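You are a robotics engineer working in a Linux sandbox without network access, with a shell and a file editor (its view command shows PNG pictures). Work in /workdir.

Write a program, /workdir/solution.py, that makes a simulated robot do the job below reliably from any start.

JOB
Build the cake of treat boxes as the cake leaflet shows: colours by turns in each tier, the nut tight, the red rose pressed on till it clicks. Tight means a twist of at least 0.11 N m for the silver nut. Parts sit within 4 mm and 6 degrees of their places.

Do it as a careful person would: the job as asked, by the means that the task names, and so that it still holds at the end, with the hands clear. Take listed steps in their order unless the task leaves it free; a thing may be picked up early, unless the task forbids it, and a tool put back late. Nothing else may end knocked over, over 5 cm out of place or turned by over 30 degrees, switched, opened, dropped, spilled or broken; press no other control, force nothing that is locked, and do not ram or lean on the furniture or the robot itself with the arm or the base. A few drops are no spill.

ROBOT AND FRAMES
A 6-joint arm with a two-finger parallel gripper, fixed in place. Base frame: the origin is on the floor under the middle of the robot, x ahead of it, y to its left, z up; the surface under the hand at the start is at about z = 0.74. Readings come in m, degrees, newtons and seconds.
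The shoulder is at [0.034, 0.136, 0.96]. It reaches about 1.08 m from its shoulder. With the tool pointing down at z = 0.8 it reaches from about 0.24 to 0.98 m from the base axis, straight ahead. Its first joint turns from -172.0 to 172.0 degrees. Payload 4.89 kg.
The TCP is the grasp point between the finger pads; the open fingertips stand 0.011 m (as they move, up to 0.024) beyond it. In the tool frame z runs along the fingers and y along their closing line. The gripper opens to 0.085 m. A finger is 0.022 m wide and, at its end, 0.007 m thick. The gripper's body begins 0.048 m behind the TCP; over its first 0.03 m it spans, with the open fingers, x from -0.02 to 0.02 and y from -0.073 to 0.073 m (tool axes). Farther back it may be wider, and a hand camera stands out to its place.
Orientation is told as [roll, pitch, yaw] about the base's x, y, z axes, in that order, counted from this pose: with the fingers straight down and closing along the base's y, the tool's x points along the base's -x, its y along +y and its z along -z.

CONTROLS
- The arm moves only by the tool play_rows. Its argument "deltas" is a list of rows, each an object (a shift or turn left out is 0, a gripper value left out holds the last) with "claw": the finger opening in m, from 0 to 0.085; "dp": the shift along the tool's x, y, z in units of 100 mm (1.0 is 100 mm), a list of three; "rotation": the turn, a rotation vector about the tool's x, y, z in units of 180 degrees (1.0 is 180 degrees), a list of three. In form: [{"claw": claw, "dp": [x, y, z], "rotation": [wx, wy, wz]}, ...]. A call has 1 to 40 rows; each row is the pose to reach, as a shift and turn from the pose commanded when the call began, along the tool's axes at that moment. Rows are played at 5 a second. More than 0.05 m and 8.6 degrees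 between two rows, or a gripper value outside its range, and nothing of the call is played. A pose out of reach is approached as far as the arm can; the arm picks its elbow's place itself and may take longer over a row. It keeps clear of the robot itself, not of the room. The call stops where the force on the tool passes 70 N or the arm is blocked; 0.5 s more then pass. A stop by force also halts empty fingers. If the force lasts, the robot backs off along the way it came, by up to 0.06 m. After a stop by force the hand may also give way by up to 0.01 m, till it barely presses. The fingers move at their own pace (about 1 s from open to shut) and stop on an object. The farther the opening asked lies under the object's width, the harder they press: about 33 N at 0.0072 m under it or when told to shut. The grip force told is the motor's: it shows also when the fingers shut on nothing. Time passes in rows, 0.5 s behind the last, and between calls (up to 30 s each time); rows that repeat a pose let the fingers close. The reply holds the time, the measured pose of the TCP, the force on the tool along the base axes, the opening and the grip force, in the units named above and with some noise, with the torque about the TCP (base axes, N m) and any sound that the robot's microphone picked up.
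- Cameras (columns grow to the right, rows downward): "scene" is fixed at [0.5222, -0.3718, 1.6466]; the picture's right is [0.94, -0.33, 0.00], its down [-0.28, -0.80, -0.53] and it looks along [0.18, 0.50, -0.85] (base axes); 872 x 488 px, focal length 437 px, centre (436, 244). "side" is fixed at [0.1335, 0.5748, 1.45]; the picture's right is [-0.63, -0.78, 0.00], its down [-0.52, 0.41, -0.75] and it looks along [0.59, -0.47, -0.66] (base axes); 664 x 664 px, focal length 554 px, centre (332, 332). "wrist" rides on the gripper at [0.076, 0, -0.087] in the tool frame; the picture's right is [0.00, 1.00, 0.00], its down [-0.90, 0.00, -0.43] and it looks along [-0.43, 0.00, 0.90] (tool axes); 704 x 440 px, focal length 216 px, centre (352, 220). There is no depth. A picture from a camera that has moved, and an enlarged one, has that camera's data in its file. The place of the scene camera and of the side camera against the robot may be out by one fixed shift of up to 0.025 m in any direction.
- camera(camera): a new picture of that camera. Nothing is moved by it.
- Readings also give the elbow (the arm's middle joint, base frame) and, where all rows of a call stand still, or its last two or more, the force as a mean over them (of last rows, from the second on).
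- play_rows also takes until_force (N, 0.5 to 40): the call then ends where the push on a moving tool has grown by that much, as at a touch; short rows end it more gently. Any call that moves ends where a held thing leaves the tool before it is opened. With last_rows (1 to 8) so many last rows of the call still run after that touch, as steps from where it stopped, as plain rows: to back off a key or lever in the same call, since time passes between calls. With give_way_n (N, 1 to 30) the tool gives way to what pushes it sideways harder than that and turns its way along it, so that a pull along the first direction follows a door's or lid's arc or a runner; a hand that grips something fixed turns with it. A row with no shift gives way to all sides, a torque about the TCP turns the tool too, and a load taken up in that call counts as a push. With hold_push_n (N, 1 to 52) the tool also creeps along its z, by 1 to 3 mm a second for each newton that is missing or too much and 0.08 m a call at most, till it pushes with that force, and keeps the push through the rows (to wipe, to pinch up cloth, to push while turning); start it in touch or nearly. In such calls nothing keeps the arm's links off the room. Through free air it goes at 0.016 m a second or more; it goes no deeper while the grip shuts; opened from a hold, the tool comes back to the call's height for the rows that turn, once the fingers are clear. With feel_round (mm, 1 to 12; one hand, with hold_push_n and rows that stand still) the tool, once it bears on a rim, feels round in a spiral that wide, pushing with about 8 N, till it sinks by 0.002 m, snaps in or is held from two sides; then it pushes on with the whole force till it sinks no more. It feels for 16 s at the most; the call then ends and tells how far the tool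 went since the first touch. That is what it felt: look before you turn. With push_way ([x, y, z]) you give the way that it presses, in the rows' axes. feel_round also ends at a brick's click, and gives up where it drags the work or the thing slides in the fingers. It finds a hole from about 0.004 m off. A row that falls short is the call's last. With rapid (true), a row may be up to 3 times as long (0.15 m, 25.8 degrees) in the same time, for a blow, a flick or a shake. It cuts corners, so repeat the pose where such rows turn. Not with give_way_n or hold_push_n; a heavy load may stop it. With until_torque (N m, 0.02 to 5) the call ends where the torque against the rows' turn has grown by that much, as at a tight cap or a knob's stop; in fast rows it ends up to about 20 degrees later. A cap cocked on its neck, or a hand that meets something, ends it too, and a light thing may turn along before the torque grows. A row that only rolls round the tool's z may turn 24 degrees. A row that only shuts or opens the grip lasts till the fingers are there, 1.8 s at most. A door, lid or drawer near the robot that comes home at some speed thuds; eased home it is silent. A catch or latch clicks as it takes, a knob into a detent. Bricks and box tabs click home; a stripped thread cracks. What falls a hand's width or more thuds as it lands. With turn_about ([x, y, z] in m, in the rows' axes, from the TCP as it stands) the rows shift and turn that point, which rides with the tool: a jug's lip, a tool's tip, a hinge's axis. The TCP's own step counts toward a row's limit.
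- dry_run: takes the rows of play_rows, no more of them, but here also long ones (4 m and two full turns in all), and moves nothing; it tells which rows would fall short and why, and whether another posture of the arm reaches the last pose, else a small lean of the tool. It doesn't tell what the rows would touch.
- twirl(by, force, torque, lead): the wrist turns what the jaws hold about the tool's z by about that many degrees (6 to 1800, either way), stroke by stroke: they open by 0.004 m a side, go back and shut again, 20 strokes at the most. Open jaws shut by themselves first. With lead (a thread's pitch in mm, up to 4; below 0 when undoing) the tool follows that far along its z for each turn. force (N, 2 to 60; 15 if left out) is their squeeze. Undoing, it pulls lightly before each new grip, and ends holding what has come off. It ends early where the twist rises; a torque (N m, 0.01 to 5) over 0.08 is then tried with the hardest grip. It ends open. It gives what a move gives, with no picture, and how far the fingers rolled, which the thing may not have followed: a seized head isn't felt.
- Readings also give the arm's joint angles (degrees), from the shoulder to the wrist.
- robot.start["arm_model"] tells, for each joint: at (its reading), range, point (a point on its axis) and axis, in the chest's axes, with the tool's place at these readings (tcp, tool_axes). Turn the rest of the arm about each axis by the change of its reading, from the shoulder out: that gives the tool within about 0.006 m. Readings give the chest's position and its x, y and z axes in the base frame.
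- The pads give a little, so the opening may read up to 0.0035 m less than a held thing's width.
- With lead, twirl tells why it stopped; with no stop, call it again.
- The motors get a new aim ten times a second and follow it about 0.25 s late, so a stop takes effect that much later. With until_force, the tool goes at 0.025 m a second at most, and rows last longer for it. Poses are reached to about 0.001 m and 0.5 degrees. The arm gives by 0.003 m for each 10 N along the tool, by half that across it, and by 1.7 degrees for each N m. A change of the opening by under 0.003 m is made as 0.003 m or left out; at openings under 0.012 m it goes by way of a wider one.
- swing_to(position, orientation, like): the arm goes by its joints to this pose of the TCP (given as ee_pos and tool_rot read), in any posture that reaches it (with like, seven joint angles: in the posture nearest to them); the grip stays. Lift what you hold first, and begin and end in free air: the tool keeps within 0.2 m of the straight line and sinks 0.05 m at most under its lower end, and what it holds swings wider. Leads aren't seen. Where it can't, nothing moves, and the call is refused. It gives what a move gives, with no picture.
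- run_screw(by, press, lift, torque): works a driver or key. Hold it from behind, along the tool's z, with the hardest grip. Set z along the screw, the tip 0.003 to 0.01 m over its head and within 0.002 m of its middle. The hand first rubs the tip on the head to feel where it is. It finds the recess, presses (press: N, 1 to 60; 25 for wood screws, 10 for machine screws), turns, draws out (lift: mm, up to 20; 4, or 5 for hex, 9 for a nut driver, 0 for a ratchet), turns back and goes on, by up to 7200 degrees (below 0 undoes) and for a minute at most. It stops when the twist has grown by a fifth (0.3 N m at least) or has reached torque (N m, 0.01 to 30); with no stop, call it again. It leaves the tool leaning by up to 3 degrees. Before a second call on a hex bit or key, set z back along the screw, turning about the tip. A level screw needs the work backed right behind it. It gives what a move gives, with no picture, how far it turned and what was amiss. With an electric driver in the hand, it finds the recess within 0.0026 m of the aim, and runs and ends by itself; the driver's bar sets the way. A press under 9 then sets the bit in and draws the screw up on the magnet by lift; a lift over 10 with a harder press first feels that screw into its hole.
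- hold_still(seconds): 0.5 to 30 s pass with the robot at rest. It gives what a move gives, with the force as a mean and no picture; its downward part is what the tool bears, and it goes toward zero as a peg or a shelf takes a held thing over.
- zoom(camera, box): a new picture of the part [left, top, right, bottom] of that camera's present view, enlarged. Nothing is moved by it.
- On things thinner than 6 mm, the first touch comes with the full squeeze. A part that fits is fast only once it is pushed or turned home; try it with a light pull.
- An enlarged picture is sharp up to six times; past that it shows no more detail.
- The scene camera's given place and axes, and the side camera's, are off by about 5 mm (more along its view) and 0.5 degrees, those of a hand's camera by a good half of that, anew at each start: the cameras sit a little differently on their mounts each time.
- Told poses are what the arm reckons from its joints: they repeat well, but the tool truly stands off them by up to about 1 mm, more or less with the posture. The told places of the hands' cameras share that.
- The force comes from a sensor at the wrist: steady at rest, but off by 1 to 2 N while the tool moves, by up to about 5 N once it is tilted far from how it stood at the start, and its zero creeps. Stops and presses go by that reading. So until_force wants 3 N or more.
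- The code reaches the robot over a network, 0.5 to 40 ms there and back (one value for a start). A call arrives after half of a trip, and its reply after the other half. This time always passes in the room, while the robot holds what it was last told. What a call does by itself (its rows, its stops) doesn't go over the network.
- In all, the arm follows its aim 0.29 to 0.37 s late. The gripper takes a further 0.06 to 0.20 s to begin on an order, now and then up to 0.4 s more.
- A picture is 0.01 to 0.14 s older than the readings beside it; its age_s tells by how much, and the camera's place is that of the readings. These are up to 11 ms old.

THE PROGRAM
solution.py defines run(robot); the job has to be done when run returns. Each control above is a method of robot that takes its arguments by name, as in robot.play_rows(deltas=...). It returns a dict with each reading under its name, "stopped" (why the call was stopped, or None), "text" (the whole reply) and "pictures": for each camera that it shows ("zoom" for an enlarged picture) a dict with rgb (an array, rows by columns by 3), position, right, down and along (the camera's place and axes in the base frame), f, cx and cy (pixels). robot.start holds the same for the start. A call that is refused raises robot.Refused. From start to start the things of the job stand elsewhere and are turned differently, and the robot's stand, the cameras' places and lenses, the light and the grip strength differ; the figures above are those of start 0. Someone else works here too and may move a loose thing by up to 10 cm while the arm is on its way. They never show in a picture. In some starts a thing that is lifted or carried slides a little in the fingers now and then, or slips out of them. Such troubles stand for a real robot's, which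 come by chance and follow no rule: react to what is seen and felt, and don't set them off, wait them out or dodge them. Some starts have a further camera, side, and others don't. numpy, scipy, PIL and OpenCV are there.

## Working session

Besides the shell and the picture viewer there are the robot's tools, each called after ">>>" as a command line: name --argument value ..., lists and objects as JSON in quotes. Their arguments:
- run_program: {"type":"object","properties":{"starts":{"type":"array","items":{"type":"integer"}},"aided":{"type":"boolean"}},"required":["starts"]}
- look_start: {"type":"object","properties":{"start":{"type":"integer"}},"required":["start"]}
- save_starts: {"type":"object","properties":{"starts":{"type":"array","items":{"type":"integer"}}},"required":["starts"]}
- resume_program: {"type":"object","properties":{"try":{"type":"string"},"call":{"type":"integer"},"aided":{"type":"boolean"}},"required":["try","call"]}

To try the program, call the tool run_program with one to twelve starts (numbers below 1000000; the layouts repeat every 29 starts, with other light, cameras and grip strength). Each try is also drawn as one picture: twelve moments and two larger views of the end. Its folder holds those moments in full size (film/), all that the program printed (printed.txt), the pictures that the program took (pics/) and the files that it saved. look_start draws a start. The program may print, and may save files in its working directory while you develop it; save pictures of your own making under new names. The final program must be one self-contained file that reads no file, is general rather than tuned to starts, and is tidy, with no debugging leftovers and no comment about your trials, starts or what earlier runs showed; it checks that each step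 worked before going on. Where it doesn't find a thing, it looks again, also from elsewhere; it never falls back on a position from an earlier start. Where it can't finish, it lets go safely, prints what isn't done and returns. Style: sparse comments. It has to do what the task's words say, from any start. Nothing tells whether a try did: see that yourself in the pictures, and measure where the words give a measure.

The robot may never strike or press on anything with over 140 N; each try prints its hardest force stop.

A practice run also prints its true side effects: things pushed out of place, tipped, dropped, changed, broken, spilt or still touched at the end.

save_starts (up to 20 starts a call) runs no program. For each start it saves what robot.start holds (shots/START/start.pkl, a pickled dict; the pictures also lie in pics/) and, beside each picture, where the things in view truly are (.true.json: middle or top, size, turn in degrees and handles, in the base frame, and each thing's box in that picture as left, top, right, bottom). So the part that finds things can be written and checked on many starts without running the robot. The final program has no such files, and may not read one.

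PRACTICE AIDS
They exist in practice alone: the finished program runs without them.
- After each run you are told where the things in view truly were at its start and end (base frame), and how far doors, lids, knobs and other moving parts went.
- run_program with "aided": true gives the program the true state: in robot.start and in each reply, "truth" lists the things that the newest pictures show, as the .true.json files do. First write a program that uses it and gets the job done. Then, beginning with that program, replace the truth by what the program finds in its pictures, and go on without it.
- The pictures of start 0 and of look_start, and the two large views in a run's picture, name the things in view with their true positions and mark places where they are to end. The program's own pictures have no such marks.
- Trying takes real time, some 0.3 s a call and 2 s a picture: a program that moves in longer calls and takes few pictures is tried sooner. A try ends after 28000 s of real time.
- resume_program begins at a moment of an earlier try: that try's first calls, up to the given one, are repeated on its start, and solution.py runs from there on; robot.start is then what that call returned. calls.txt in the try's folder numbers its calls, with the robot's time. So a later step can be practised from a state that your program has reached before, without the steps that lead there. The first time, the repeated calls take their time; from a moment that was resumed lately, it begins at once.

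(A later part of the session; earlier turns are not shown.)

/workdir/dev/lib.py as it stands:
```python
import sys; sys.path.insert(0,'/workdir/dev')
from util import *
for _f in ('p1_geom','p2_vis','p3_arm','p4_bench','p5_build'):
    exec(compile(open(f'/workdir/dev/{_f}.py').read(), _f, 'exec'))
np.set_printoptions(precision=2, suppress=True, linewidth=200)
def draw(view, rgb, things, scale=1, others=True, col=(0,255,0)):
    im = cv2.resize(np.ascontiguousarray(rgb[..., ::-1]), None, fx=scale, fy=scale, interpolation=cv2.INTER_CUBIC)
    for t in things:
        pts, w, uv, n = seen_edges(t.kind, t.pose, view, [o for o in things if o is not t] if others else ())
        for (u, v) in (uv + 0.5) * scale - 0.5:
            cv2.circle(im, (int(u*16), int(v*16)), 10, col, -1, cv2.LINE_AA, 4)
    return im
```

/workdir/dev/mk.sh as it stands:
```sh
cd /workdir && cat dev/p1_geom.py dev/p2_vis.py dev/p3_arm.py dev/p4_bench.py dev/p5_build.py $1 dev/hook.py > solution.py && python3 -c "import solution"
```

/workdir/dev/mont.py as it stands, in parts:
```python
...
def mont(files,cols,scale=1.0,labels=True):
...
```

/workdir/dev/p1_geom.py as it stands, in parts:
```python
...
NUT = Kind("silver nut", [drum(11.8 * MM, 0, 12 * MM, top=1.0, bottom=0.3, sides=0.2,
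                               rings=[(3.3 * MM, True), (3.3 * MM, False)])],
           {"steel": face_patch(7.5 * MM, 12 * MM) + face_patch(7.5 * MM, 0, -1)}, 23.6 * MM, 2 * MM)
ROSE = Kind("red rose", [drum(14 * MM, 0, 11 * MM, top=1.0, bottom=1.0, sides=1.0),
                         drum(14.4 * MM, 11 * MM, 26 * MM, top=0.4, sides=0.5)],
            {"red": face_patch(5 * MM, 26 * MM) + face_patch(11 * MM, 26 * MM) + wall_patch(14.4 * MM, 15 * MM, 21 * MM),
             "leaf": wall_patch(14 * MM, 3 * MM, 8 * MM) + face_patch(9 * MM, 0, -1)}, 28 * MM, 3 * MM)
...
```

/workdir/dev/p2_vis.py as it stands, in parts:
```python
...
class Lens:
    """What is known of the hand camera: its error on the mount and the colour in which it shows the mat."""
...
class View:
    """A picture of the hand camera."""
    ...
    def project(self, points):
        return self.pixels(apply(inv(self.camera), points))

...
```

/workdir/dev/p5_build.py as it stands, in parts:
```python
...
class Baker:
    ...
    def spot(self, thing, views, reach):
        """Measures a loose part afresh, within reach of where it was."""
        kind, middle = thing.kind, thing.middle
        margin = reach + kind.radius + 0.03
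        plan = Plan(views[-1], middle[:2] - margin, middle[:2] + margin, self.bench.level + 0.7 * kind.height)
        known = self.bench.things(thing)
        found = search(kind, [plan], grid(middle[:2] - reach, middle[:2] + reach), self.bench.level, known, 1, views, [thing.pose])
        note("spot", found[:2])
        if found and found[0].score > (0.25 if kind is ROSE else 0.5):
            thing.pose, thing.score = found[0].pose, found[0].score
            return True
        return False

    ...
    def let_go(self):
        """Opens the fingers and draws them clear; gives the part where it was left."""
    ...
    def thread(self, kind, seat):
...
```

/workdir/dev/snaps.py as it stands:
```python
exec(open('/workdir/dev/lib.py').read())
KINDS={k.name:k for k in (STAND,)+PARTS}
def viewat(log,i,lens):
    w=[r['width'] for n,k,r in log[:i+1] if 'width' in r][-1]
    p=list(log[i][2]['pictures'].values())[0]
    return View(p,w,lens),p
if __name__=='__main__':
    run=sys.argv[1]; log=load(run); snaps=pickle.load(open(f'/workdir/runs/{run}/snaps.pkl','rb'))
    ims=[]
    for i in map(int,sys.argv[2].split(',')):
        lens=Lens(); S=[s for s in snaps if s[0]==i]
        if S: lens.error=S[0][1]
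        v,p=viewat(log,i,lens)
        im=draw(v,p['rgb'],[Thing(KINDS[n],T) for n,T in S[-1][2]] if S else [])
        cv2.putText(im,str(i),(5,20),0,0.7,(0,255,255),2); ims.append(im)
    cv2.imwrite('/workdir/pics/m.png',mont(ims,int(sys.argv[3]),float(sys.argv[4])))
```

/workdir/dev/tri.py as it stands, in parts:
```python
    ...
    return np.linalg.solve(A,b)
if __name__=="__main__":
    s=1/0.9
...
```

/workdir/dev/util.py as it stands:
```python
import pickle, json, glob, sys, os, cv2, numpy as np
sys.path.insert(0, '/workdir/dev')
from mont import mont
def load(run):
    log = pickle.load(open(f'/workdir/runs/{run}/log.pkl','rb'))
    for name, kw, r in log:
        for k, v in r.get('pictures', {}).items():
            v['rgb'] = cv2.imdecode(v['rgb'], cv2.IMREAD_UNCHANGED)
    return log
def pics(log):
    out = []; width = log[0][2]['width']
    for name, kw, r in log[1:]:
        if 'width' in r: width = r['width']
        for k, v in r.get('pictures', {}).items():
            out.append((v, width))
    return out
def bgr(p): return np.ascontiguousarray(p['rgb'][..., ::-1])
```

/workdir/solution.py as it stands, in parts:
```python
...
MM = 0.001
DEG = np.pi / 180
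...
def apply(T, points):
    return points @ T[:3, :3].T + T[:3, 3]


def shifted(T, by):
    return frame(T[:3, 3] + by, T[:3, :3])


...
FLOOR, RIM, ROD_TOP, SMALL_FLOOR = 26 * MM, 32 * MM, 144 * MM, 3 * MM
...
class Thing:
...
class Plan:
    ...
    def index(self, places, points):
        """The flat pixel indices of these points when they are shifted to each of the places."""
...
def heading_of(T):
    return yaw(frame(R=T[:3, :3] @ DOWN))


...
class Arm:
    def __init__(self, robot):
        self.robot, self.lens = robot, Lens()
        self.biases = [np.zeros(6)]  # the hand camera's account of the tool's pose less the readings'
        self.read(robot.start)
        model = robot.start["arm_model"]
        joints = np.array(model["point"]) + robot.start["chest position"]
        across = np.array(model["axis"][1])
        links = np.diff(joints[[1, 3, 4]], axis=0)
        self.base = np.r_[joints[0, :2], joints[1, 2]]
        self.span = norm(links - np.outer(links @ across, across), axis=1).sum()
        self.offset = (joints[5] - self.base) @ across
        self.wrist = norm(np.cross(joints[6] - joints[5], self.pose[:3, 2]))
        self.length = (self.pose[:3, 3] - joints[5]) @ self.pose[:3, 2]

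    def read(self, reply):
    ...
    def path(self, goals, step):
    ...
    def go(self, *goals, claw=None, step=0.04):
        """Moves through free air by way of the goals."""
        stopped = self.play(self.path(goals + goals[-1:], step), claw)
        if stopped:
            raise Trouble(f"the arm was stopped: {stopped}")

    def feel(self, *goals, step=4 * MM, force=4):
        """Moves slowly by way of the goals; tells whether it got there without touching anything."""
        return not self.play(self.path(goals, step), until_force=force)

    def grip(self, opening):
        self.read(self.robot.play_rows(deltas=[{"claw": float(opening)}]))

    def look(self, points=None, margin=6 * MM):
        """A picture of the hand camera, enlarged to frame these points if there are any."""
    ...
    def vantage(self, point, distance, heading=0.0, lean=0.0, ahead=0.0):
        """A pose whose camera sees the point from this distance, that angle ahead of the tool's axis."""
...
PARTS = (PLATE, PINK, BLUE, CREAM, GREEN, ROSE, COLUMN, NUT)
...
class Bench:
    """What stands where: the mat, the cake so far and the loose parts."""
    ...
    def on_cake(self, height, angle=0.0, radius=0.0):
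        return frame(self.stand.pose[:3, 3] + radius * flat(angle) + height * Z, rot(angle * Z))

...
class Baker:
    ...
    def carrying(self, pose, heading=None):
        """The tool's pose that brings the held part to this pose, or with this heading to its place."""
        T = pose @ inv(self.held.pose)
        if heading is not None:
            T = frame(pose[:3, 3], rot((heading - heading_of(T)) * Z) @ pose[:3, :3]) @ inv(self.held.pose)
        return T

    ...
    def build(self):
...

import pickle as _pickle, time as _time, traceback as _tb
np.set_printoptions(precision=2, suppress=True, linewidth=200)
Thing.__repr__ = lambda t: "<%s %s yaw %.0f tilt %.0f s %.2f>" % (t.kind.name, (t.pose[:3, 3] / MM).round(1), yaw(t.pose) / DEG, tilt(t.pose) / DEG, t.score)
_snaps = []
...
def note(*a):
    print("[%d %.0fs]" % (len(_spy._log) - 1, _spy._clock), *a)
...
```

```bash
cd /workdir; grep -v "^\[.*\]    <" runs/008_start0/out.txt | grep -v "spot\|at grasp" | cut -c1-150 | head -170
```

```text
[18 24s] seen [748.3  130.58 750.79]
[21 33s] STOPPED play_rows stopped in row 13: the force on the tool changed by as much as was asked; the commanded pose now lies on the row's line, as
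[21 33s] touch 0.7758697616711129 0.39999999999999997
[22 34s] survey [748.26 130.58 749.9 ] [ 0.54 -0.27] [0.89 0.53] (np.float64(0.8703292045942698), np.float32(1.02))
[28 61s] gripped 0.018 [ 1.  -0.3  0.7]
[30 62s] inspect column [-0.06  0.03 -0.12] [ 0.15 -0.08  0.08] [0.97 1.01]
[32 66s] inspect column [ 0.1   0.01 -0.03] [ 0.   -0.05  0.02] [0.9  1.02]
[33 66s] stand [0.34 0.4 ] [0.92 1.02]
[34 67s] over rod [ 0.23 -0.29 -0.51] [-0.03 -0.07  0.  ] [ 1.4 -0.3  0. ]
[35 69s] entered True 0.890489116340897 [1.4 0.1 0.3]
[36 75s] slid True 0.778989116340897 [1.4 0.1 0.3]
[37 77s] STOPPED play_rows stopped in row 5: the force on the tool changed by as much as was asked; the commanded pose now lies on the row's line, as 
[37 77s] seated False 0.775889116340897 [1.5 0.3 0.8]
[45 90s] gripped 0.0173 [ 0.  -0.4  0.6]
[47 92s] inspect large pink box [-0.46  0.01 -0.1 ] [0.02 0.01 0.08] [0.96 1.02]
[49 97s] inspect large pink box [1.09 0.02 0.4 ] [-0.01 -1.49  0.87] [0.88 0.96]
[50 97s] stand [-0.42  0.23] [0.89 1.02]
[52 101s] above [-0.54  0.35  0.02] [ 0.27  0.03 -0.44] [-0.1  0.   0.1]
[53 103s] down False [-0.06  0.05 -0.07] [ 0.08  0.54 -0.03] [-0.7 -0.3  0.3]
[56 106s] placed [ 0.41  0.05 -0.05] [-0.   -0.11 -0.06] [0.93 0.99]
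[63 120s] gripped 0.0168 [-0.3 -0.5  0.4]
[65 122s] inspect large blue box [-0.47  0.2  -0.1 ] [0.22 0.17 0.26] [0.97 1.02]
[67 128s] inspect large blue box [-0.03 -0.04 -0.02] [ 0.02 -0.07 -0.14] [0.88 1.02]
[68 128s] stand [ 0.09 -0.14] [0.96 1.02]
[70 133s] above [-0.62 -0.49  0.43] [-0.17  0.19 -0.18] [-0.3  0.   0.1]
[71 135s] STOPPED play_rows stopped in row 7: the force on the tool changed by as much as was asked; the commanded pose now lies on the row's line, as
[71 135s] down True [-0.51 -0.32 -0.18] [0.24 0.01 0.22] [ 0.  -0.3  0.7]
[74 138s] placed [-0.06 -0.01 -0.06] [ 0.03  0.03 -0.27] [0.93 1.02]
[80 149s] gripped 0.0168 [ 0.1 -0.5  0.6]
[82 150s] inspect large pink box [-0.48  0.1   0.  ] [0.17 0.08 0.07] [0.93 0.96]
[84 153s] inspect large pink box [-0.07  0.   -0.06] [ 0.05  0.08 -0.03] [0.91 0.96]
[85 153s] stand [0.19 0.07] [0.96 1.02]
[87 158s] above [-0.32 -0.72  0.04] [-0.13  0.2  -0.06] [-0.7 -0.5  0. ]
[88 160s] down False [-0.25  0.06 -0.26] [-0.13  0.2  -0.06] [-0.4 -0.6  0.9]
[91 162s] placed [-0.35  0.55 -0.06] [ 0.02  0.04 -0.22] [0.92 1.02]
[97 172s] gripped 0.0168 [-0.5 -0.4  0.4]
[99 174s] inspect large blue box [-0.12  0.3  -0.1 ] [0.06 0.09 0.17] [0.97 1.02]
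[101 180s] inspect large blue box [ 0.01  0.01 -0.03] [ 0.02 -0.01 -0.04] [0.94 1.02]
[102 180s] stand [0.55 0.22] [0.9  1.02]
[104 184s] above [-0.31  0.03 -0.13] [ 0.07 -0.06  0.15] [-0.4 -0.2 -0.1]
[105 186s] down False [ 0.23 -0.26 -0.13] [0.08 0.08 0.15] [ 1.5 -0.9  0.5]
[108 189s] placed [ 0.18 -0.2  -0.07] [ 0.04  0.06 -0.32] [0.89 1.02]
[114 200s] gripped 0.0168 [-0.3 -0.3  0.2]
[116 201s] inspect large pink box [0.04 0.24 0.04] [-0.08  0.01  0.13] [0.9  0.89]
[118 208s] inspect large pink box [0.07 0.02 0.03] [ 0.02 -0.06 -0.1 ] [0.86 1.02]
[119 208s] stand [ 0.34 -0.26] [0.91 0.9 ]
[121 213s] above [-0.32 -0.08 -0.13] [-0.25  0.19  0.17] [-0.5 -0.3  0. ]
[122 215s] down False [-0.11 -0.29  0.17] [-0.25  0.19  0.17] [-0.7 -0.2 -0.3]
[125 218s] placed [ 0.08 -0.38 -0.08] [-0.02  0.03 -0.79] [0.97 1.02]
[131 231s] gripped 0.0168 [-0.1 -0.2 -0.1]
[133 232s] inspect large blue box [-0.29  0.17 -0.07] [0.13 0.1  0.02] [0.97 1.02]
[135 238s] inspect large blue box [-0.01 -0.01 -0.02] [-0.02 -0.02 -0.1 ] [0.95 1.02]
[136 238s] stand [0.18 0.42] [0.94 0.88]
[138 243s] above [-0.03  0.32  0.36] [-0.04  0.04 -0.08] [ 0.1 -0.6 -0.1]
[139 245s] down False [ 0.16 -0.6  -0.24] [ 0.03 -0.04 -0.08] [-0.4 -0.1  1.9]
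[142 247s] placed [ 0.1  -0.49 -0.04] [ 0.03 -0.   -0.36] [0.88 1.02]
[148 262s] gripped 0.0173 [ 0.  -0.3  2.9]
[150 263s] inspect large pink box [ 0.26  0.13 -0.19] [0.13 0.06 0.31] [0.94 1.02]
[152 270s] inspect large pink box [-0.05  0.   -0.06] [-0.05  0.   -0.01] [0.92 1.02]
[153 270s] stand [-0.03  0.2 ] [0.86 0.62]
[155 274s] above [0.19 0.42 0.02] [ 0.28 -0.1  -0.39] [ 0.2 -0.3 -0.2]
[156 276s] down False [-0.29 -0.04 -0.18] [-0.12 -0.3   0.11] [ 0.3 -0.1  0.6]
[159 278s] placed [-0.05  0.14 -0.06] [ 0.01 -0.06  0.26] [0.91 1.02]
[165 291s] gripped 0.0168 [ 0.  -0.4 -0.2]
[167 292s] inspect large blue box [ 0.38  0.16 -0.05] [-0.15  0.04 -0.16] [0.95 0.97]
[170 300s] inspect large blue box [0.05 0.01 0.  ] [ 0.02 -0.04  0.08] [0.95 1.02]
[171 300s] stand [-0.08  0.26] [0.9  0.38]
[173 304s] above [-0.1   0.73  0.02] [ 0.31  0.14 -0.47] [ 0.3 -0.1 -0.5]
[174 306s] down False [-0.15  0.36 -0.38] [ 0.16 -0.34  0.03] [0.1 0.2 0.1]
[177 308s] placed [ 0.16  0.56 -0.06] [ 0.03 -0.05  0.06] [0.88 1.  ]
[183 321s] gripped 0.018 [-0.1  0.   0.4]
[185 323s] inspect small plate [ 0.31 -0.07  0.21] [ 0.03  0.11 -0.16] [0.9  1.02]
[187 327s] inspect small plate [-0.06 -0.01  0.04] [ 0.01  0.06 -0.04] [0.88 1.02]
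[188 327s] stand [0.14 0.28] [0.96 0.  ]
[189 328s] over rod [0.09 0.25 0.4 ] [0.23 0.04 0.  ] [ 0.3 -0.2  0.1]
[190 330s] entered True 0.8897972429733515 [ 0.1 -0.3 -0.3]
[191 334s] slid True 0.8219024034018034 [ 0.3 -0.4 -0.3]
[192 336s] seated True 0.8182966607788276 [0.4 0.2 1.5]
[200 351s] gripped 0.0144 [ 0.3 -0.6 -0.3]
[202 352s] inspect small green box [-0.28  0.08 -0.11] [ 0.01  0.02 -0.12] [0.93 0.91]
[204 358s] inspect small green box [-0.08 -0.02 -0.11] [-0.01  0.05 -0.05] [0.89 0.99]
[205 358s] stand [-0.05  0.32] [0.88 0.  ]
[207 362s] above [ 1.14 -0.16 -0.05] [ 0.1  -0.35 -0.4 ] [ 0.7 -0.1 -0.1]
[208 364s] down False [-0.6   0.21 -0.16] [0.09 0.35 0.1 ] [ 0.4 -0.2 -0.4]
[211 367s] placed [-0.26  0.2  -0.06] [-0.   -0.04  0.04] [0.95 1.02]
[217 379s] gripped 0.0144 [0.  0.5 2.5]
[219 381s] inspect small cream box [-0.01  0.17 -0.08] [-0.02  0.04  0.01] [0.91 0.96]
[221 385s] inspect small cream box [-0.03  0.06 -0.06] [ 0.14 -0.05 -0.1 ] [0.84 1.02]
[222 385s] stand [0.05 0.13] [0.9  0.04]
[224 389s] above [ 0.69  0.23 -0.03] [ 0.12 -0.31  0.12] [ 0.3  0.1 -0.1]
[225 392s] down False [-1.04 -0.28 -0.54] [0.02 0.12 0.12] [0.2 0.  0. ]
[228 394s] placed [-0.82 -0.31 -0.07] [ 0.04  0.01 -0.06] [0.92 1.02]
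[234 407s] gripped 0.0144 [-0.1  0.4 -0.4]
[236 409s] inspect small green box [-0.14  0.13 -0.07] [0.01 0.04 0.02] [0.94 1.02]
[238 413s] inspect small green box [-0.01 -0.02 -0.04] [-0.04 -0.02 -0.01] [0.93 0.96]
[239 413s] stand [0.18 0.04] [0.94 0.  ]
[241 417s] above [-0.55 -0.25 -0.75] [-0.05 -0.27 -0.09] [ 0.2  0.  -0.3]
[242 419s] down False [0.15 0.35 0.65] [0.27 0.13 0.31] [ 0.4 -0.4 -0.4]
[245 421s] placed [ 0.73  0.16 -0.1 ] [0.06 0.01 0.17] [0.94 1.02]
[251 432s] gripped 0.0144 [ 0.4  0.1 -0.4]
[253 433s] inspect small cream box [-0.2   0.06 -0.18] [ 0.05  0.1  -0.13] [0.84 0.84]
[255 436s] inspect small cream box [-0.05  0.03 -0.13] [ 0.03 -0.04 -0.01] [0.93 0.73]
[256 436s] stand [ 0.32 -0.02] [0.89 0.  ]
[258 440s] above [-0.07  0.71  0.31] [-0.01  0.2   0.22] [ 0.5 -0.4 -0.1]
[259 442s] down False [-0.44 -0.11 -0.29] [-0.01  0.2  -0.28] [ 0.3 -0.3 -0.2]
[262 444s] placed [ 0.12 -0.28 -0.08] [ 0.01 -0.04 -0.06] [0.94 0.88]
[268 456s] gripped 0.0144 [-0.1  0.4 -0.1]
[270 457s] inspect small green box [-0.42  0.04 -0.04] [0.07 0.04 0.01] [0.95 1.02]
[273 465s] inspect small green box [ 0.04 -0.06 -0.03] [-0.07 -0.03 -0.1 ] [0.95 0.97]
[274 465s] stand [ 0.17 -0.04] [0.7  0.02]
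[276 469s] above [-0.17  0.39 -0.3 ] [0.14 0.17 0.4 ] [-0.1 -0.4 -0.7]
[277 471s] down False [-0.48 -0.39 -0.2 ] [-0.35  0.29 -0.1 ] [-0.3  0.1  0.2]
[280 473s] placed [ 0.18 -0.22 -0.06] [ 0.05 -0.03 -0.11] [0.95 1.02]
[287 488s] gripped 0.0144 [ 0.2 -0.2 -0.3]
[289 490s] inspect small cream box [ 0.38 -0.25  0.04] [-0.28 -0.09 -0.04] [0.86 1.02]
[291 495s] inspect small cream box [0.4  0.23 0.08] [ 0.29 -0.65 -0.11] [0.9  0.96]
[292 495s] stand [-0.07  0.04] [0.96 0.02]
[294 499s] above [-0.24 -0.87  0.28] [ 0.02  0.02 -0.17] [ 0.2 -0.2 -0.4]
[295 501s] down False [-0.41  0.47  0.08] [ 0.02  0.12 -0.17] [-0.1 -0.5  1. ]
[298 504s] placed [-0.19  0.22 -0.02] [ 0.01  0.01 -0.12] [0.94 1.02]
[304 514s] gripped 0.0236 [-0.1 -0.2 -0.2]
[306 515s] inspect silver nut [-0.14 -0.06 -0.03] [ 0.08  0.   -0.77] [0.87 1.02]
[308 520s] inspect silver nut [-0.04 -0.01 -0.  ] [-0.01 -0.05 -0.41] [0.82 1.02]
[309 520s] stand [0.09 0.25] [0.96 0.  ]
[310 521s] over rod [-0.1   0.06 -0.84] [-0.22  0.06  0.  ] [ 0.3  0.2 -0.4]
[311 523s] STOPPED play_rows stopped in row 7: the force on the tool changed by as much as was asked; the commanded pose now lies on the row's line, a
[311 523s] entered False 0.8920562308183928 [-0.5  0.1  0.3]
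[312 544s] STOPPED twirl the grip shut on nothing
[312 544s] clock: 544.4
ee_pos: [0.7485, 0.1307, 0.9149]
tool_rot: [-0.2, 0.2, 29.6]
contact_force: [-0.5, 1.2, -0.4]
mean force: [-0.43, 0.91, -0.32]
moment: [0.01, 0.06, 0.02]
width: 0.0056
gripper_force: 31.8
joint angles: [-0.2, 32.8, 0.0, 81.2, 114.0, 90.2, -29.8]
elbow: [0.291, 0.0059, 1.317]
chest position: [-0.0, -0.0002, 0.96]
chest axes: [[1.0, 0.0, 0.0], [0.0, 1.0, 0.0], [0.0, 0.0, 1.0]]
fingers rolled: 150.0
strokes: 2
stopped: the grip shut on nothing
[313 564s] STOPPED twirl it turns too hard, or the strokes slip, at about 0.07 N m
[313 564s] clock: 563.5
ee_pos: [0.7479, 0.1303, 0.9176]
tool_rot: [0.0, 0.1, -14.8]
contact_force: [0.4, -0.1, -0.4]
mean force: [0.34, -0.05, -0.37]
moment: [0.03, 0.1, 0.0]
width: 0.0127
gripper_force: 0.1
joint angles: [-0.3, 32.6, 0.0, 81.2, 113.7, 90.0, 14.5]
elbow: [0.289, 0.006, 1.318]
chest position: [-0.0, -0.0002, 0.96]
chest axes: [[1.0, 0.0, 0.0], [0.0, 1.0, 0.0], [0.0, 0.0, 1.0]]
fingers rolled: 38.0
strokes: 2
stopped: it turns too hard, or the strokes slip, at about 0.07 N m
[313 564s] end, cpu 33
```

```bash
cd /workdir && python3 dev/snaps.py 008_start0 302,306,308,309 2 0.7; tail -12 runs/008_start0/calls.txt | cut -c1-200; ls runs/008_start0/film
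```

```text
302 509.5 s zoom
303 511.8 s play_rows
304 513.9 s play_rows
305 515.4 s play_rows
306 515.4 s zoom
307 519.6 s play_rows
308 519.6 s zoom
309 519.7 s zoom
310 520.8 s play_rows
311 523.1 s play_rows
312 544.4 s twirl
313 563.5 s twirl
00_0s.png
01_24s.png
02_66s.png
03_90s.png
04_118s.png
05_153s.png
06_195s.png
07_255s.png
08_316s.png
09_373s.png
10_463s.png
11_563s.png
```

View /workdir/pics/m.png

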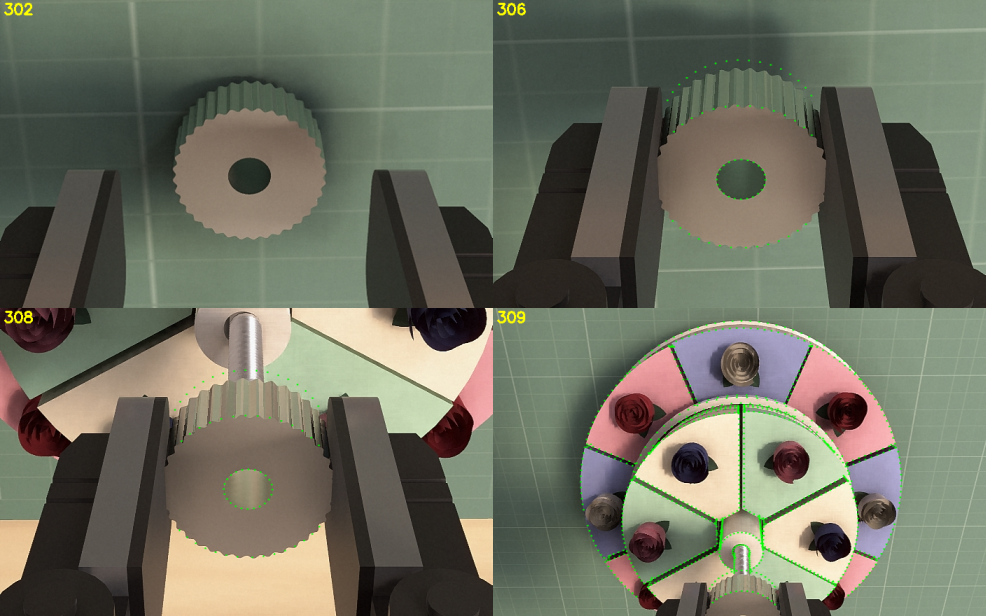

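View /workdir/runs/008_start0/film.png

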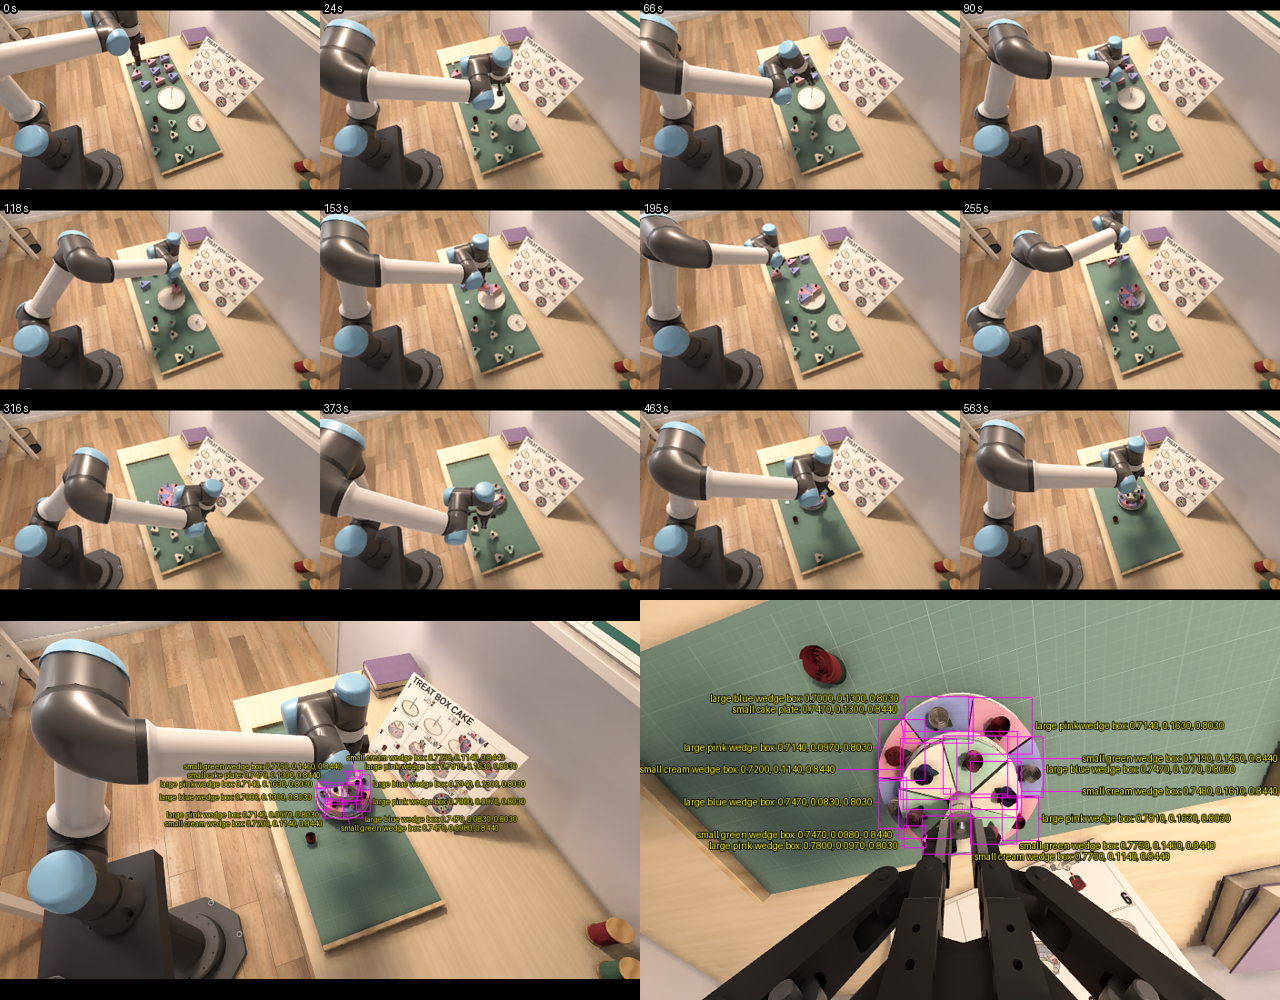

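```bash
cd /workdir && cat > dev/replay.py <<'EOF'
"""Replays a logged try offline with its own program (or another); gives the Baker at call n."""
import sys; sys.path.insert(0,'/workdir/dev')
from util import *
class Stop(BaseException): pass
def replay(run, n, src=None, quiet=True):
    log = load(run)
    code = open(src or f'/workdir/runs/{run}/solution.py').read()
    code = code[:code.index('\nimport pickle as _pickle')]
    g = {'__name__': 'replayed'}; exec(compile(code, 'sol', 'exec'), g)
    np.set_printoptions(precision=2, suppress=True, linewidth=200)
    g['Thing'].__repr__ = lambda t: "<%s %s yaw %.0f tilt %.0f s %.2f>" % (t.kind.name, (t.pose[:3, 3]*1000).round(1), np.degrees(g['yaw'](t.pose)), np.degrees(g['tilt'](t.pose)), t.score)
    class R:
        start = log[0][2]; Refused = RuntimeError; i = 0
        def __getattr__(s, name):
            def call(**kw):
                if s.i >= n or s.i + 1 >= len(log): raise Stop()
                s.i += 1
                assert log[s.i][0] == name, (s.i, log[s.i][0], name)
                return log[s.i][2]
            return call
    r = R()
    g['note'] = (lambda *a: None) if quiet else (lambda *a: print('[%d]' % r.i, *a)); g['snap'] = lambda *a: None
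    b = g['Baker'](r)
    try: b.build()
    except Stop: pass
    return b, g, log
def state(b, log):
    T = lambda t: (t.kind.name, t.pose.tolist(), float(t.score))
    s = log[0][2]
    return dict(start={k: s[k] for k in ('arm_model', 'chest position', 'ee_pos', 'tool_rot', 'width', 'contact_force')}, f=float(s['pictures']['wrist']['f']), shape=s['pictures']['wrist']['rgb'].shape,
                error=b.arm.lens.error.tolist(), mat=b.arm.lens.mat.tolist(), bias=np.median(b.arm.biases[-15:], 0).tolist(),
                stand=b.bench.stand.pose.tolist(), low=b.bench.low.tolist(), high=b.bench.high.tolist(),
                built=[T(t) for t in b.bench.built], loose=[T(t) for t in b.bench.loose], held=T(b.held) if b.held else None)
if __name__ == '__main__':
    b, g, log = replay(sys.argv[1], int(sys.argv[2]))
    open(sys.argv[3], 'w').write('\n\nRESUME = ' + repr(state(b, log)) + '''

def restore(robot):
    S, now = RESUME, robot.start
    robot.start = dict(S["start"], pictures={"wrist": {"f": S["f"], "rgb": np.zeros(S["shape"], np.uint8)}})
    b = Baker(robot)
    b.arm.lens.error, b.arm.lens.mat, b.arm.biases = np.array(S["error"]), np.array(S["mat"], np.float32), [np.array(S["bias"])] * 9
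    b.arm.read(now)
    b.bench = Bench(np.array(S["stand"]), np.array(S["low"]), np.array(S["high"]))
    T = lambda t: Thing({k.name: k for k in PARTS}[t[0]], np.array(t[1]), t[2])
    b.bench.built, b.bench.loose, b.held = [T(t) for t in S["built"]], [T(t) for t in S["loose"]], S["held"] and T(S["held"])
    return b
''')
EOF
time python3 dev/replay.py 008_start0 310 dev/res_nut.py
cat > dev/exp.py <<'EOF'

def short(r):
    return " ".join(l for l in r["text"].split("\n") if not l.startswith(("joint", "elbow", "chest", "clock")))
def run(robot):
    b = restore(robot); arm, bench = b.arm, b.bench
    heading = heading_of(arm.pose)
    at = lambda h, turn=0: b.carrying(bench.on_cake(h), heading + turn)
    z = lambda: round((arm.pose @ b.held.pose)[2, 3] / MM, 2)
    note(arm.feel(at(ROD_TOP - 4 * MM), step=0.5 * MM), z(), arm.force)
    arm.look(apply(arm.pose, b.held.corners), 0.015)
    r = robot.play_rows(deltas=[{}] * 5, hold_push_n=5); arm.read(r); note(z(), short(r))
    r = robot.play_rows(deltas=[{}] * 5, hold_push_n=8, feel_round=2); arm.read(r); note(z(), short(r))
    arm.look(apply(arm.pose, b.held.corners), 0.015)
    for k in range(4):
        r = robot.play_rows(deltas=[{"rotation": [0, 0, (i + 1) * 7.5 / 180]} for i in range(4)], hold_push_n=4); arm.read(r); note(z(), short(r))
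    arm.look(apply(arm.pose, b.held.corners), 0.015)
    p = apply(arm.pose, b.held.corners)
    arm.grip(0.035)
    arm.look(p, 0.025)
    robot.hold_still(seconds=2)
    arm.look(p, 0.025)
    arm.go(shifted(arm.pose, 0.04 * Z))
    P = bench.on_cake(0.13)[:3, 3]
    arm.go(arm.vantage(P, 0.16, heading, 40 * DEG, 25 * DEG))
    arm.look(P, 0.025)
EOF
sh dev/mk.sh "dev/res_nut.py dev/exp.py"
```

```text
real	0m31.159s
user	0m32.488s
sys	0m0.352s
```

>>> resume_program --try "008_start0" --call 310

```text
start 0: the program ran to its end; ended at 560 s after 17 calls; force stops 0; side effects: none; picture: runs/009_start0/film.png
truly, at the start (base frame, m): cake column middle [0.586, 0.489, 0.771], turned 150.0 degrees; small cake plate middle [0.832, -0.075, 0.775], turned -81.0 degrees; large blue wedge box middle [0.828, 0.293, 0.777], turned -173.0 degrees; large pink wedge box middle [0.724, 0.291, 0.777], turned 171.0 degrees; large blue wedge box middle [0.62, 0.292, 0.777], turned -177.0 degrees; large pink wedge box middle [0.828, 0.383, 0.777], turned 176.0 degrees; large blue wedge box middle [0.724, 0.385, 0.777], turned -170.0 degrees; large pink wedge box middle [0.577, 0.396, 0.777], turned 31.0 degrees; large blue wedge box middle [0.828, 0.475, 0.777], turned 171.0 degrees; large pink wedge box middle [0.724, 0.476, 0.777], turned -177.0 degrees; small green wedge box middle [0.69, -0.035, 0.772], turned -173.0 degrees; small cream wedge box middle [0.671, -0.106, 0.772], turned 163.0 degrees; small green wedge box middle [0.721, -0.211, 0.772], turned 83.0 degrees; small cream wedge box middle [0.583, -0.039, 0.772], turned 118.0 degrees; small green wedge box middle [0.543, -0.157, 0.772], turned 63.0 degrees; small cream wedge box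 middle [0.647, -0.226, 0.772], turned -61.0 degrees
truly, at the end (base frame, m): cake column middle [0.747, 0.13, 0.797], turned 120.0 degrees; small cake plate middle [0.747, 0.129, 0.844], turned -66.0 degrees; large blue wedge box middle [0.747, 0.177, 0.803], turned 90.0 degrees; large pink wedge box middle [0.781, 0.163, 0.803], turned 45.0 degrees; large blue wedge box middle [0.7, 0.13, 0.803], turned 180.0 degrees; large pink wedge box middle [0.714, 0.163, 0.803], turned 135.0 degrees; large blue wedge box middle [0.747, 0.083, 0.803], turned -90.0 degrees; large pink wedge box middle [0.714, 0.097, 0.803], turned -136.0 degrees; large blue wedge box middle [0.795, 0.13, 0.803], turned 0.0 degrees; large pink wedge box middle [0.78, 0.096, 0.803], turned -45.0 degrees; small green wedge box middle [0.775, 0.146, 0.844], turned 30.0 degrees; small cream wedge box middle [0.72, 0.114, 0.844], turned -150.0 degrees; small green wedge box middle [0.747, 0.098, 0.844], turned -90.0 degrees; small cream wedge box middle [0.748, 0.161, 0.844], turned 90.0 degrees; small green wedge box middle [0.719, 0.145, 0.844], turned 150.0 degrees; small cream wedge box middle [0.775, 0.114, 0.844], turned -30.0 degrees
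```

```bash
cd /workdir; d=$(ls -d runs/009*); cat $d/out.txt | cut -c1-420
```

```text
[1 524s] STOPPED play_rows stopped in row 13: the force on the tool changed by as much as was asked; the commanded pose now lies on the row's line, as far along as the tool got
[1 524s] False 892.16 [-0.1  0.4  0.1]
[3 526s] 888.86 ee_pos: [0.7485, 0.1301, 0.9153] tool_rot: [-0.3, 0.2, -0.5] contact_force: [-0.9, 0.6, -0.4] mean force: [-0.82, 0.57, 1.49] moment: [-0.01, 0.05, 0.0] width: 0.0236 gripper_force: 31.9
[4 544s] 874.65 ee_pos: [0.7481, 0.1302, 0.9011] tool_rot: [0.2, -0.3, -1.3] contact_force: [2.5, 3.6, 7.1] mean force: [-1.13, -0.69, 7.31] moment: [0.1, 0.05, 0.02] width: 0.0236 gripper_force: 32.3 the tool went since the first touch: [0.0, -0.0001, -0.0005]
[6 546s] 874.66 ee_pos: [0.748, 0.13, 0.9011] tool_rot: [0.3, -0.1, -30.3] contact_force: [3.0, 4.2, 3.3] moment: [-0.03, -0.08, 0.02] width: 0.0236 gripper_force: 31.9
[7 547s] 874.56 ee_pos: [0.7478, 0.1299, 0.901] tool_rot: [0.2, -0.1, -60.5] contact_force: [3.4, 4.2, 3.1] moment: [0.15, -0.09, 0.05] width: 0.0236 gripper_force: 31.4
[8 548s] 874.36 ee_pos: [0.7477, 0.1299, 0.9008] tool_rot: [0.2, -0.1, -90.4] contact_force: [2.2, 1.3, 3.7] moment: [0.18, -0.01, 0.03] width: 0.0236 gripper_force: 31.6
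[9 550s] 874.36 ee_pos: [0.7476, 0.1297, 0.9008] tool_rot: [0.1, 0.1, -120.4] contact_force: [1.9, 1.5, 3.1] moment: [0.0, -0.05, 0.02] width: 0.0236 gripper_force: 31.9
[17 560s] end, cpu 0
```

```bash
cd /workdir && python3 dev/snaps.py 009_start0 2,5,10,12,14,17 3 0.66
```

```text
(no output)
```

View /workdir/pics/m.png

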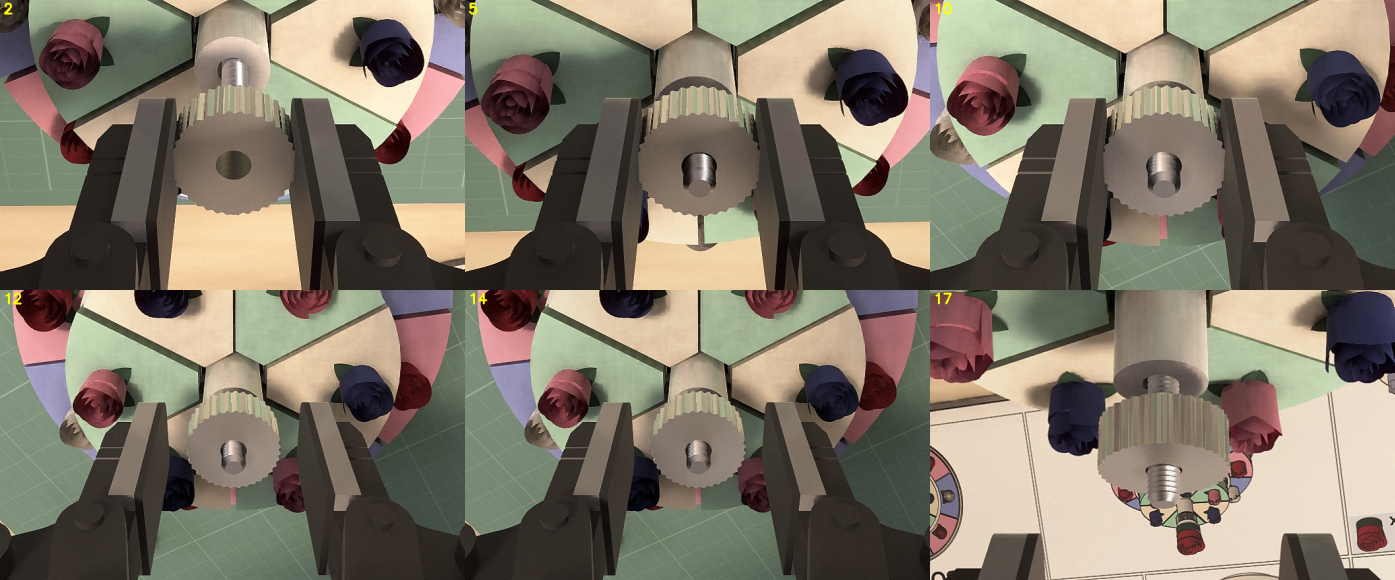

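```bash
cd /workdir && cat > dev/exp.py <<'EOF'

def short(r):
    return " ".join(l for l in r["text"].split("\n") if not l.startswith(("joint", "elbow", "chest", "clock")))
def side(b):
    arm = b.arm
    P = b.bench.on_cake(0.135)[:3, 3]
    arm.go(shifted(arm.pose, 0.05 * Z))
    arm.go(arm.vantage(P, 0.16, 0, 40 * DEG, 25 * DEG))
    arm.look(P, 0.03)
    arm.go(shifted(arm.pose, 0.05 * Z))
def run(robot):
    b = restore(robot); arm, bench = b.arm, b.bench
    heading = heading_of(arm.pose)
    at = lambda h, turn=0: b.carrying(bench.on_cake(h), heading + turn)
    held = b.held
    z = lambda: round((arm.pose @ held.pose)[2, 3] / MM, 2)
    note(arm.feel(at(0.128), step=1 * MM, force=10), z(), arm.force)
    note(arm.feel(at(0.120), step=0.7 * MM, force=6), z(), arm.force)
    for k in range(4):
        r = robot.twirl(by=900, force=15, lead=1.0, torque=0.16); arm.read(r); note(z(), short(r))
        if r["stopped"]: break
    arm.look(apply(arm.pose, held.corners), 0.05)
    arm.grip(0)
    r = robot.hold_still(seconds=1); arm.read(r); note(z(), short(r))
    for k in range(3):
        r = robot.play_rows(deltas=[{"rotation": [0, 0, (i + 1) * 0.5 / 180]} for i in range(12)], until_torque=0.13); arm.read(r); note(z(), short(r))
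        if r["stopped"]: break
    arm.grip(0.035); b.held = None
    bench.built.append(Thing(NUT, bench.on_cake(0.119)))
    side(b)
    b.thread(ROSE, 0)
    held = b.held
    arm.look(apply(arm.pose, held.corners), 0.015)
    for f in (5, 12, 20, 30):
        r = robot.play_rows(deltas=[{}] * 8, hold_push_n=f); arm.read(r); note(f, z(), short(r))
    arm.look(apply(arm.pose, held.corners), 0.015)
    b.let_go()
    side(b)
EOF
sed -i 's/if found and found\[0\].score > (0.25 if kind is ROSE else 0.5)/if found and found[0].score > (0.1 if kind is ROSE else 0.5)/' dev/p5_build.py
sh dev/mk.sh "dev/res_nut.py dev/exp.py"
```

```text
(no output)
```

>>> resume_program --try "008_start0" --call 310

```text
start 0: the program ran to its end; ended at 701 s after 14 calls; force stops 0; side effects: none; picture: runs/010_start0/film.png
truly, at the start (base frame, m): cake column middle [0.586, 0.489, 0.771], turned 150.0 degrees; small cake plate middle [0.832, -0.075, 0.775], turned -81.0 degrees; large blue wedge box middle [0.828, 0.293, 0.777], turned -173.0 degrees; large pink wedge box middle [0.724, 0.291, 0.777], turned 171.0 degrees; large blue wedge box middle [0.62, 0.292, 0.777], turned -177.0 degrees; large pink wedge box middle [0.828, 0.383, 0.777], turned 176.0 degrees; large blue wedge box middle [0.724, 0.385, 0.777], turned -170.0 degrees; large pink wedge box middle [0.577, 0.396, 0.777], turned 31.0 degrees; large blue wedge box middle [0.828, 0.475, 0.777], turned 171.0 degrees; large pink wedge box middle [0.724, 0.476, 0.777], turned -177.0 degrees; small green wedge box middle [0.69, -0.035, 0.772], turned -173.0 degrees; small cream wedge box middle [0.671, -0.106, 0.772], turned 163.0 degrees; small green wedge box middle [0.721, -0.211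, 0.772], turned 83.0 degrees; small cream wedge box middle [0.583, -0.039, 0.772], turned 118.0 degrees; small green wedge box middle [0.543, -0.157, 0.772], turned 63.0 degrees; small cream wedge box middle [0.647, -0.226, 0.772], turned -61.0 degrees
truly, at the end (base frame, m): small cake plate middle [0.747, 0.13, 0.844], turned -66.0 degrees; large blue wedge box middle [0.747, 0.177, 0.803], turned 90.0 degrees; large pink wedge box middle [0.781, 0.163, 0.803], turned 45.0 degrees; large blue wedge box middle [0.7, 0.13, 0.803], turned 180.0 degrees; large pink wedge box middle [0.714, 0.163, 0.803], turned 135.0 degrees; large blue wedge box middle [0.747, 0.083, 0.803], turned -90.0 degrees; large pink wedge box middle [0.714, 0.097, 0.803], turned -136.0 degrees; large blue wedge box middle [0.794, 0.13, 0.803], turned 0.0 degrees; large pink wedge box middle [0.78, 0.097, 0.803], turned -45.0 degrees; small green wedge box middle [0.775, 0.146, 0.844], turned 30.0 degrees; small cream wedge box middle [0.72, 0.114, 0.844], turned -150.0 degrees; small green wedge box middle [0.747, 0.098, 0.844], turned -90.0 degrees; small cream wedge box middle [0.748, 0.161, 0.844], turned 90.0 degrees; small green wedge box middle [0.719, 0.146, 0.844], turned 150.0 degrees; small cream wedge box middle [0.775, 0.114, 0.844], turned -30.0 degrees; silver nut middle [0.747, 0.13, 0.875], turned 16.0 degrees
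```

```bash
cd /workdir; d=$(ls -d runs/010*); cat $d/out.txt | cut -c1-420
```

```text
[1 525s] True 877.66 [-0.3  0.  -0.1]
[2 527s] STOPPED play_rows stopped in row 6: the force on the tool changed by as much as was asked; the commanded pose now lies on the row's line, as far along as the tool got
[2 527s] False 875.16 [-1.3  0.9 -0.6]
[3 590s] 873.26 ee_pos: [0.748, 0.1307, 0.8997] tool_rot: [-0.6, 0.1, -0.8] contact_force: [0.1, 0.1, 0.0] mean force: [0.41, 0.05, -0.01] moment: [0.01, 0.06, -0.01] width: 0.0355 gripper_force: 0.0 fingers rolled: 900.0 strokes: 7
[4 653s] 871.26 ee_pos: [0.7481, 0.1307, 0.8977] tool_rot: [-1.0, -0.1, -0.8] contact_force: [0.2, 0.1, 0.3] mean force: [0.27, 0.24, 0.45] moment: [0.0, 0.04, 0.0] width: 0.0355 gripper_force: 0.1 fingers rolled: 900.0 strokes: 7
[5 691s] STOPPED twirl the twist at the wrist rose to the torque asked for
[5 691s] 870.87 ee_pos: [0.7478, 0.1308, 0.8973] tool_rot: [-1.3, 0.3, 31.4] contact_force: [0.1, 0.4, 0.2] mean force: [0.08, 0.42, 0.2] moment: [-0.03, 0.05, -0.01] width: 0.0352 gripper_force: 0.1 fingers rolled: 376.0 strokes: 5 stopped: the twist at the wrist rose to the torque asked for
[8 694s] 870.97 ee_pos: [0.7478, 0.1308, 0.8974] tool_rot: [-1.2, 0.3, 31.4] contact_force: [0.3, 0.3, 0.3] mean force: [0.18, 0.29, 0.27] moment: [0.0, 0.07, -0.01] width: 0.0228 gripper_force: 33.6
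[9 695s] STOPPED play_rows stopped in row 3: the torque grew by the amount asked; the commanded pose is now the measured one
[9 695s] 870.97 ee_pos: [0.7478, 0.1308, 0.8974] tool_rot: [-1.2, 0.3, 31.1] contact_force: [0.0, -0.1, 0.2] moment: [0.02, 0.03, -0.13] width: 0.0228 gripper_force: 33.0 stopped in row 3: the torque grew by the amount asked; the commanded pose is now the measured one
Traceback (most recent call last):
  File "solution.py", line 1186, in run
    _run(_spy)
    ~~~~^^^^^^
  File "solution.py", line 1143, in run
    b.thread(ROSE, 0)
    ~~~~~~~~^^^^^^^^^
  File "solution.py", line 1060, in thread
    self.fetch(kind, None)
    ~~~~~~~~~~^^^^^^^^^^^^
  File "solution.py", line 1002, in fetch
    raise Trouble(f"no {kind.name} is to be seen")
<run_path>.Trouble: no red rose is to be seen

[14 701s] end, cpu 0
```

```bash
cd /workdir && cat > /tmp/rose.py <<'EOF'
exec(open('/workdir/dev/lib.py').read())
ims=[]
for run in ('003_start0','004_start0'):
    L=pickle.load(open(f'/workdir/runs/{run}/log.pkl','rb'))
    for e in L:
        p=e['pic']; v=View(p,0.085,Lens()); P=np.array([[0.6052,0.0265,0.764]]); uv=v.project(P)[0]; s=v.f/norm(P[0]-v.eye)*0.03
        if s>45 and 0<uv[0]<p['rgb'].shape[1] and 0<uv[1]<p['rgb'].shape[0]:
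            im=cv2.getRectSubPix(bgr(p),(int(2*s),int(2*s)),tuple(map(float,uv))); ims.append(cv2.resize(im,(280,280),interpolation=cv2.INTER_CUBIC))
log=load('008_start0')
for p,w in pics(log)[1:9]:
    v=View(p,0.085,Lens()); P=np.array([[0.6052,0.0265,0.764]]); uv=v.project(P)[0]; s=v.f/norm(P[0]-v.eye)*0.03
    if 0<uv[0]<704 and 0<uv[1]<440:
        im=cv2.getRectSubPix(bgr(p),(int(2*s),int(2*s)),tuple(map(float,uv))); ims.append(cv2.resize(im,(280,280),interpolation=cv2.INTER_CUBIC))
cv2.imwrite('/workdir/pics/m.png',(255*(mont(ims[:15],5,1)/255.)**0.7).astype(np.uint8)); print(len(ims))
EOF
python3 /tmp/rose.py
```

```text
11
```

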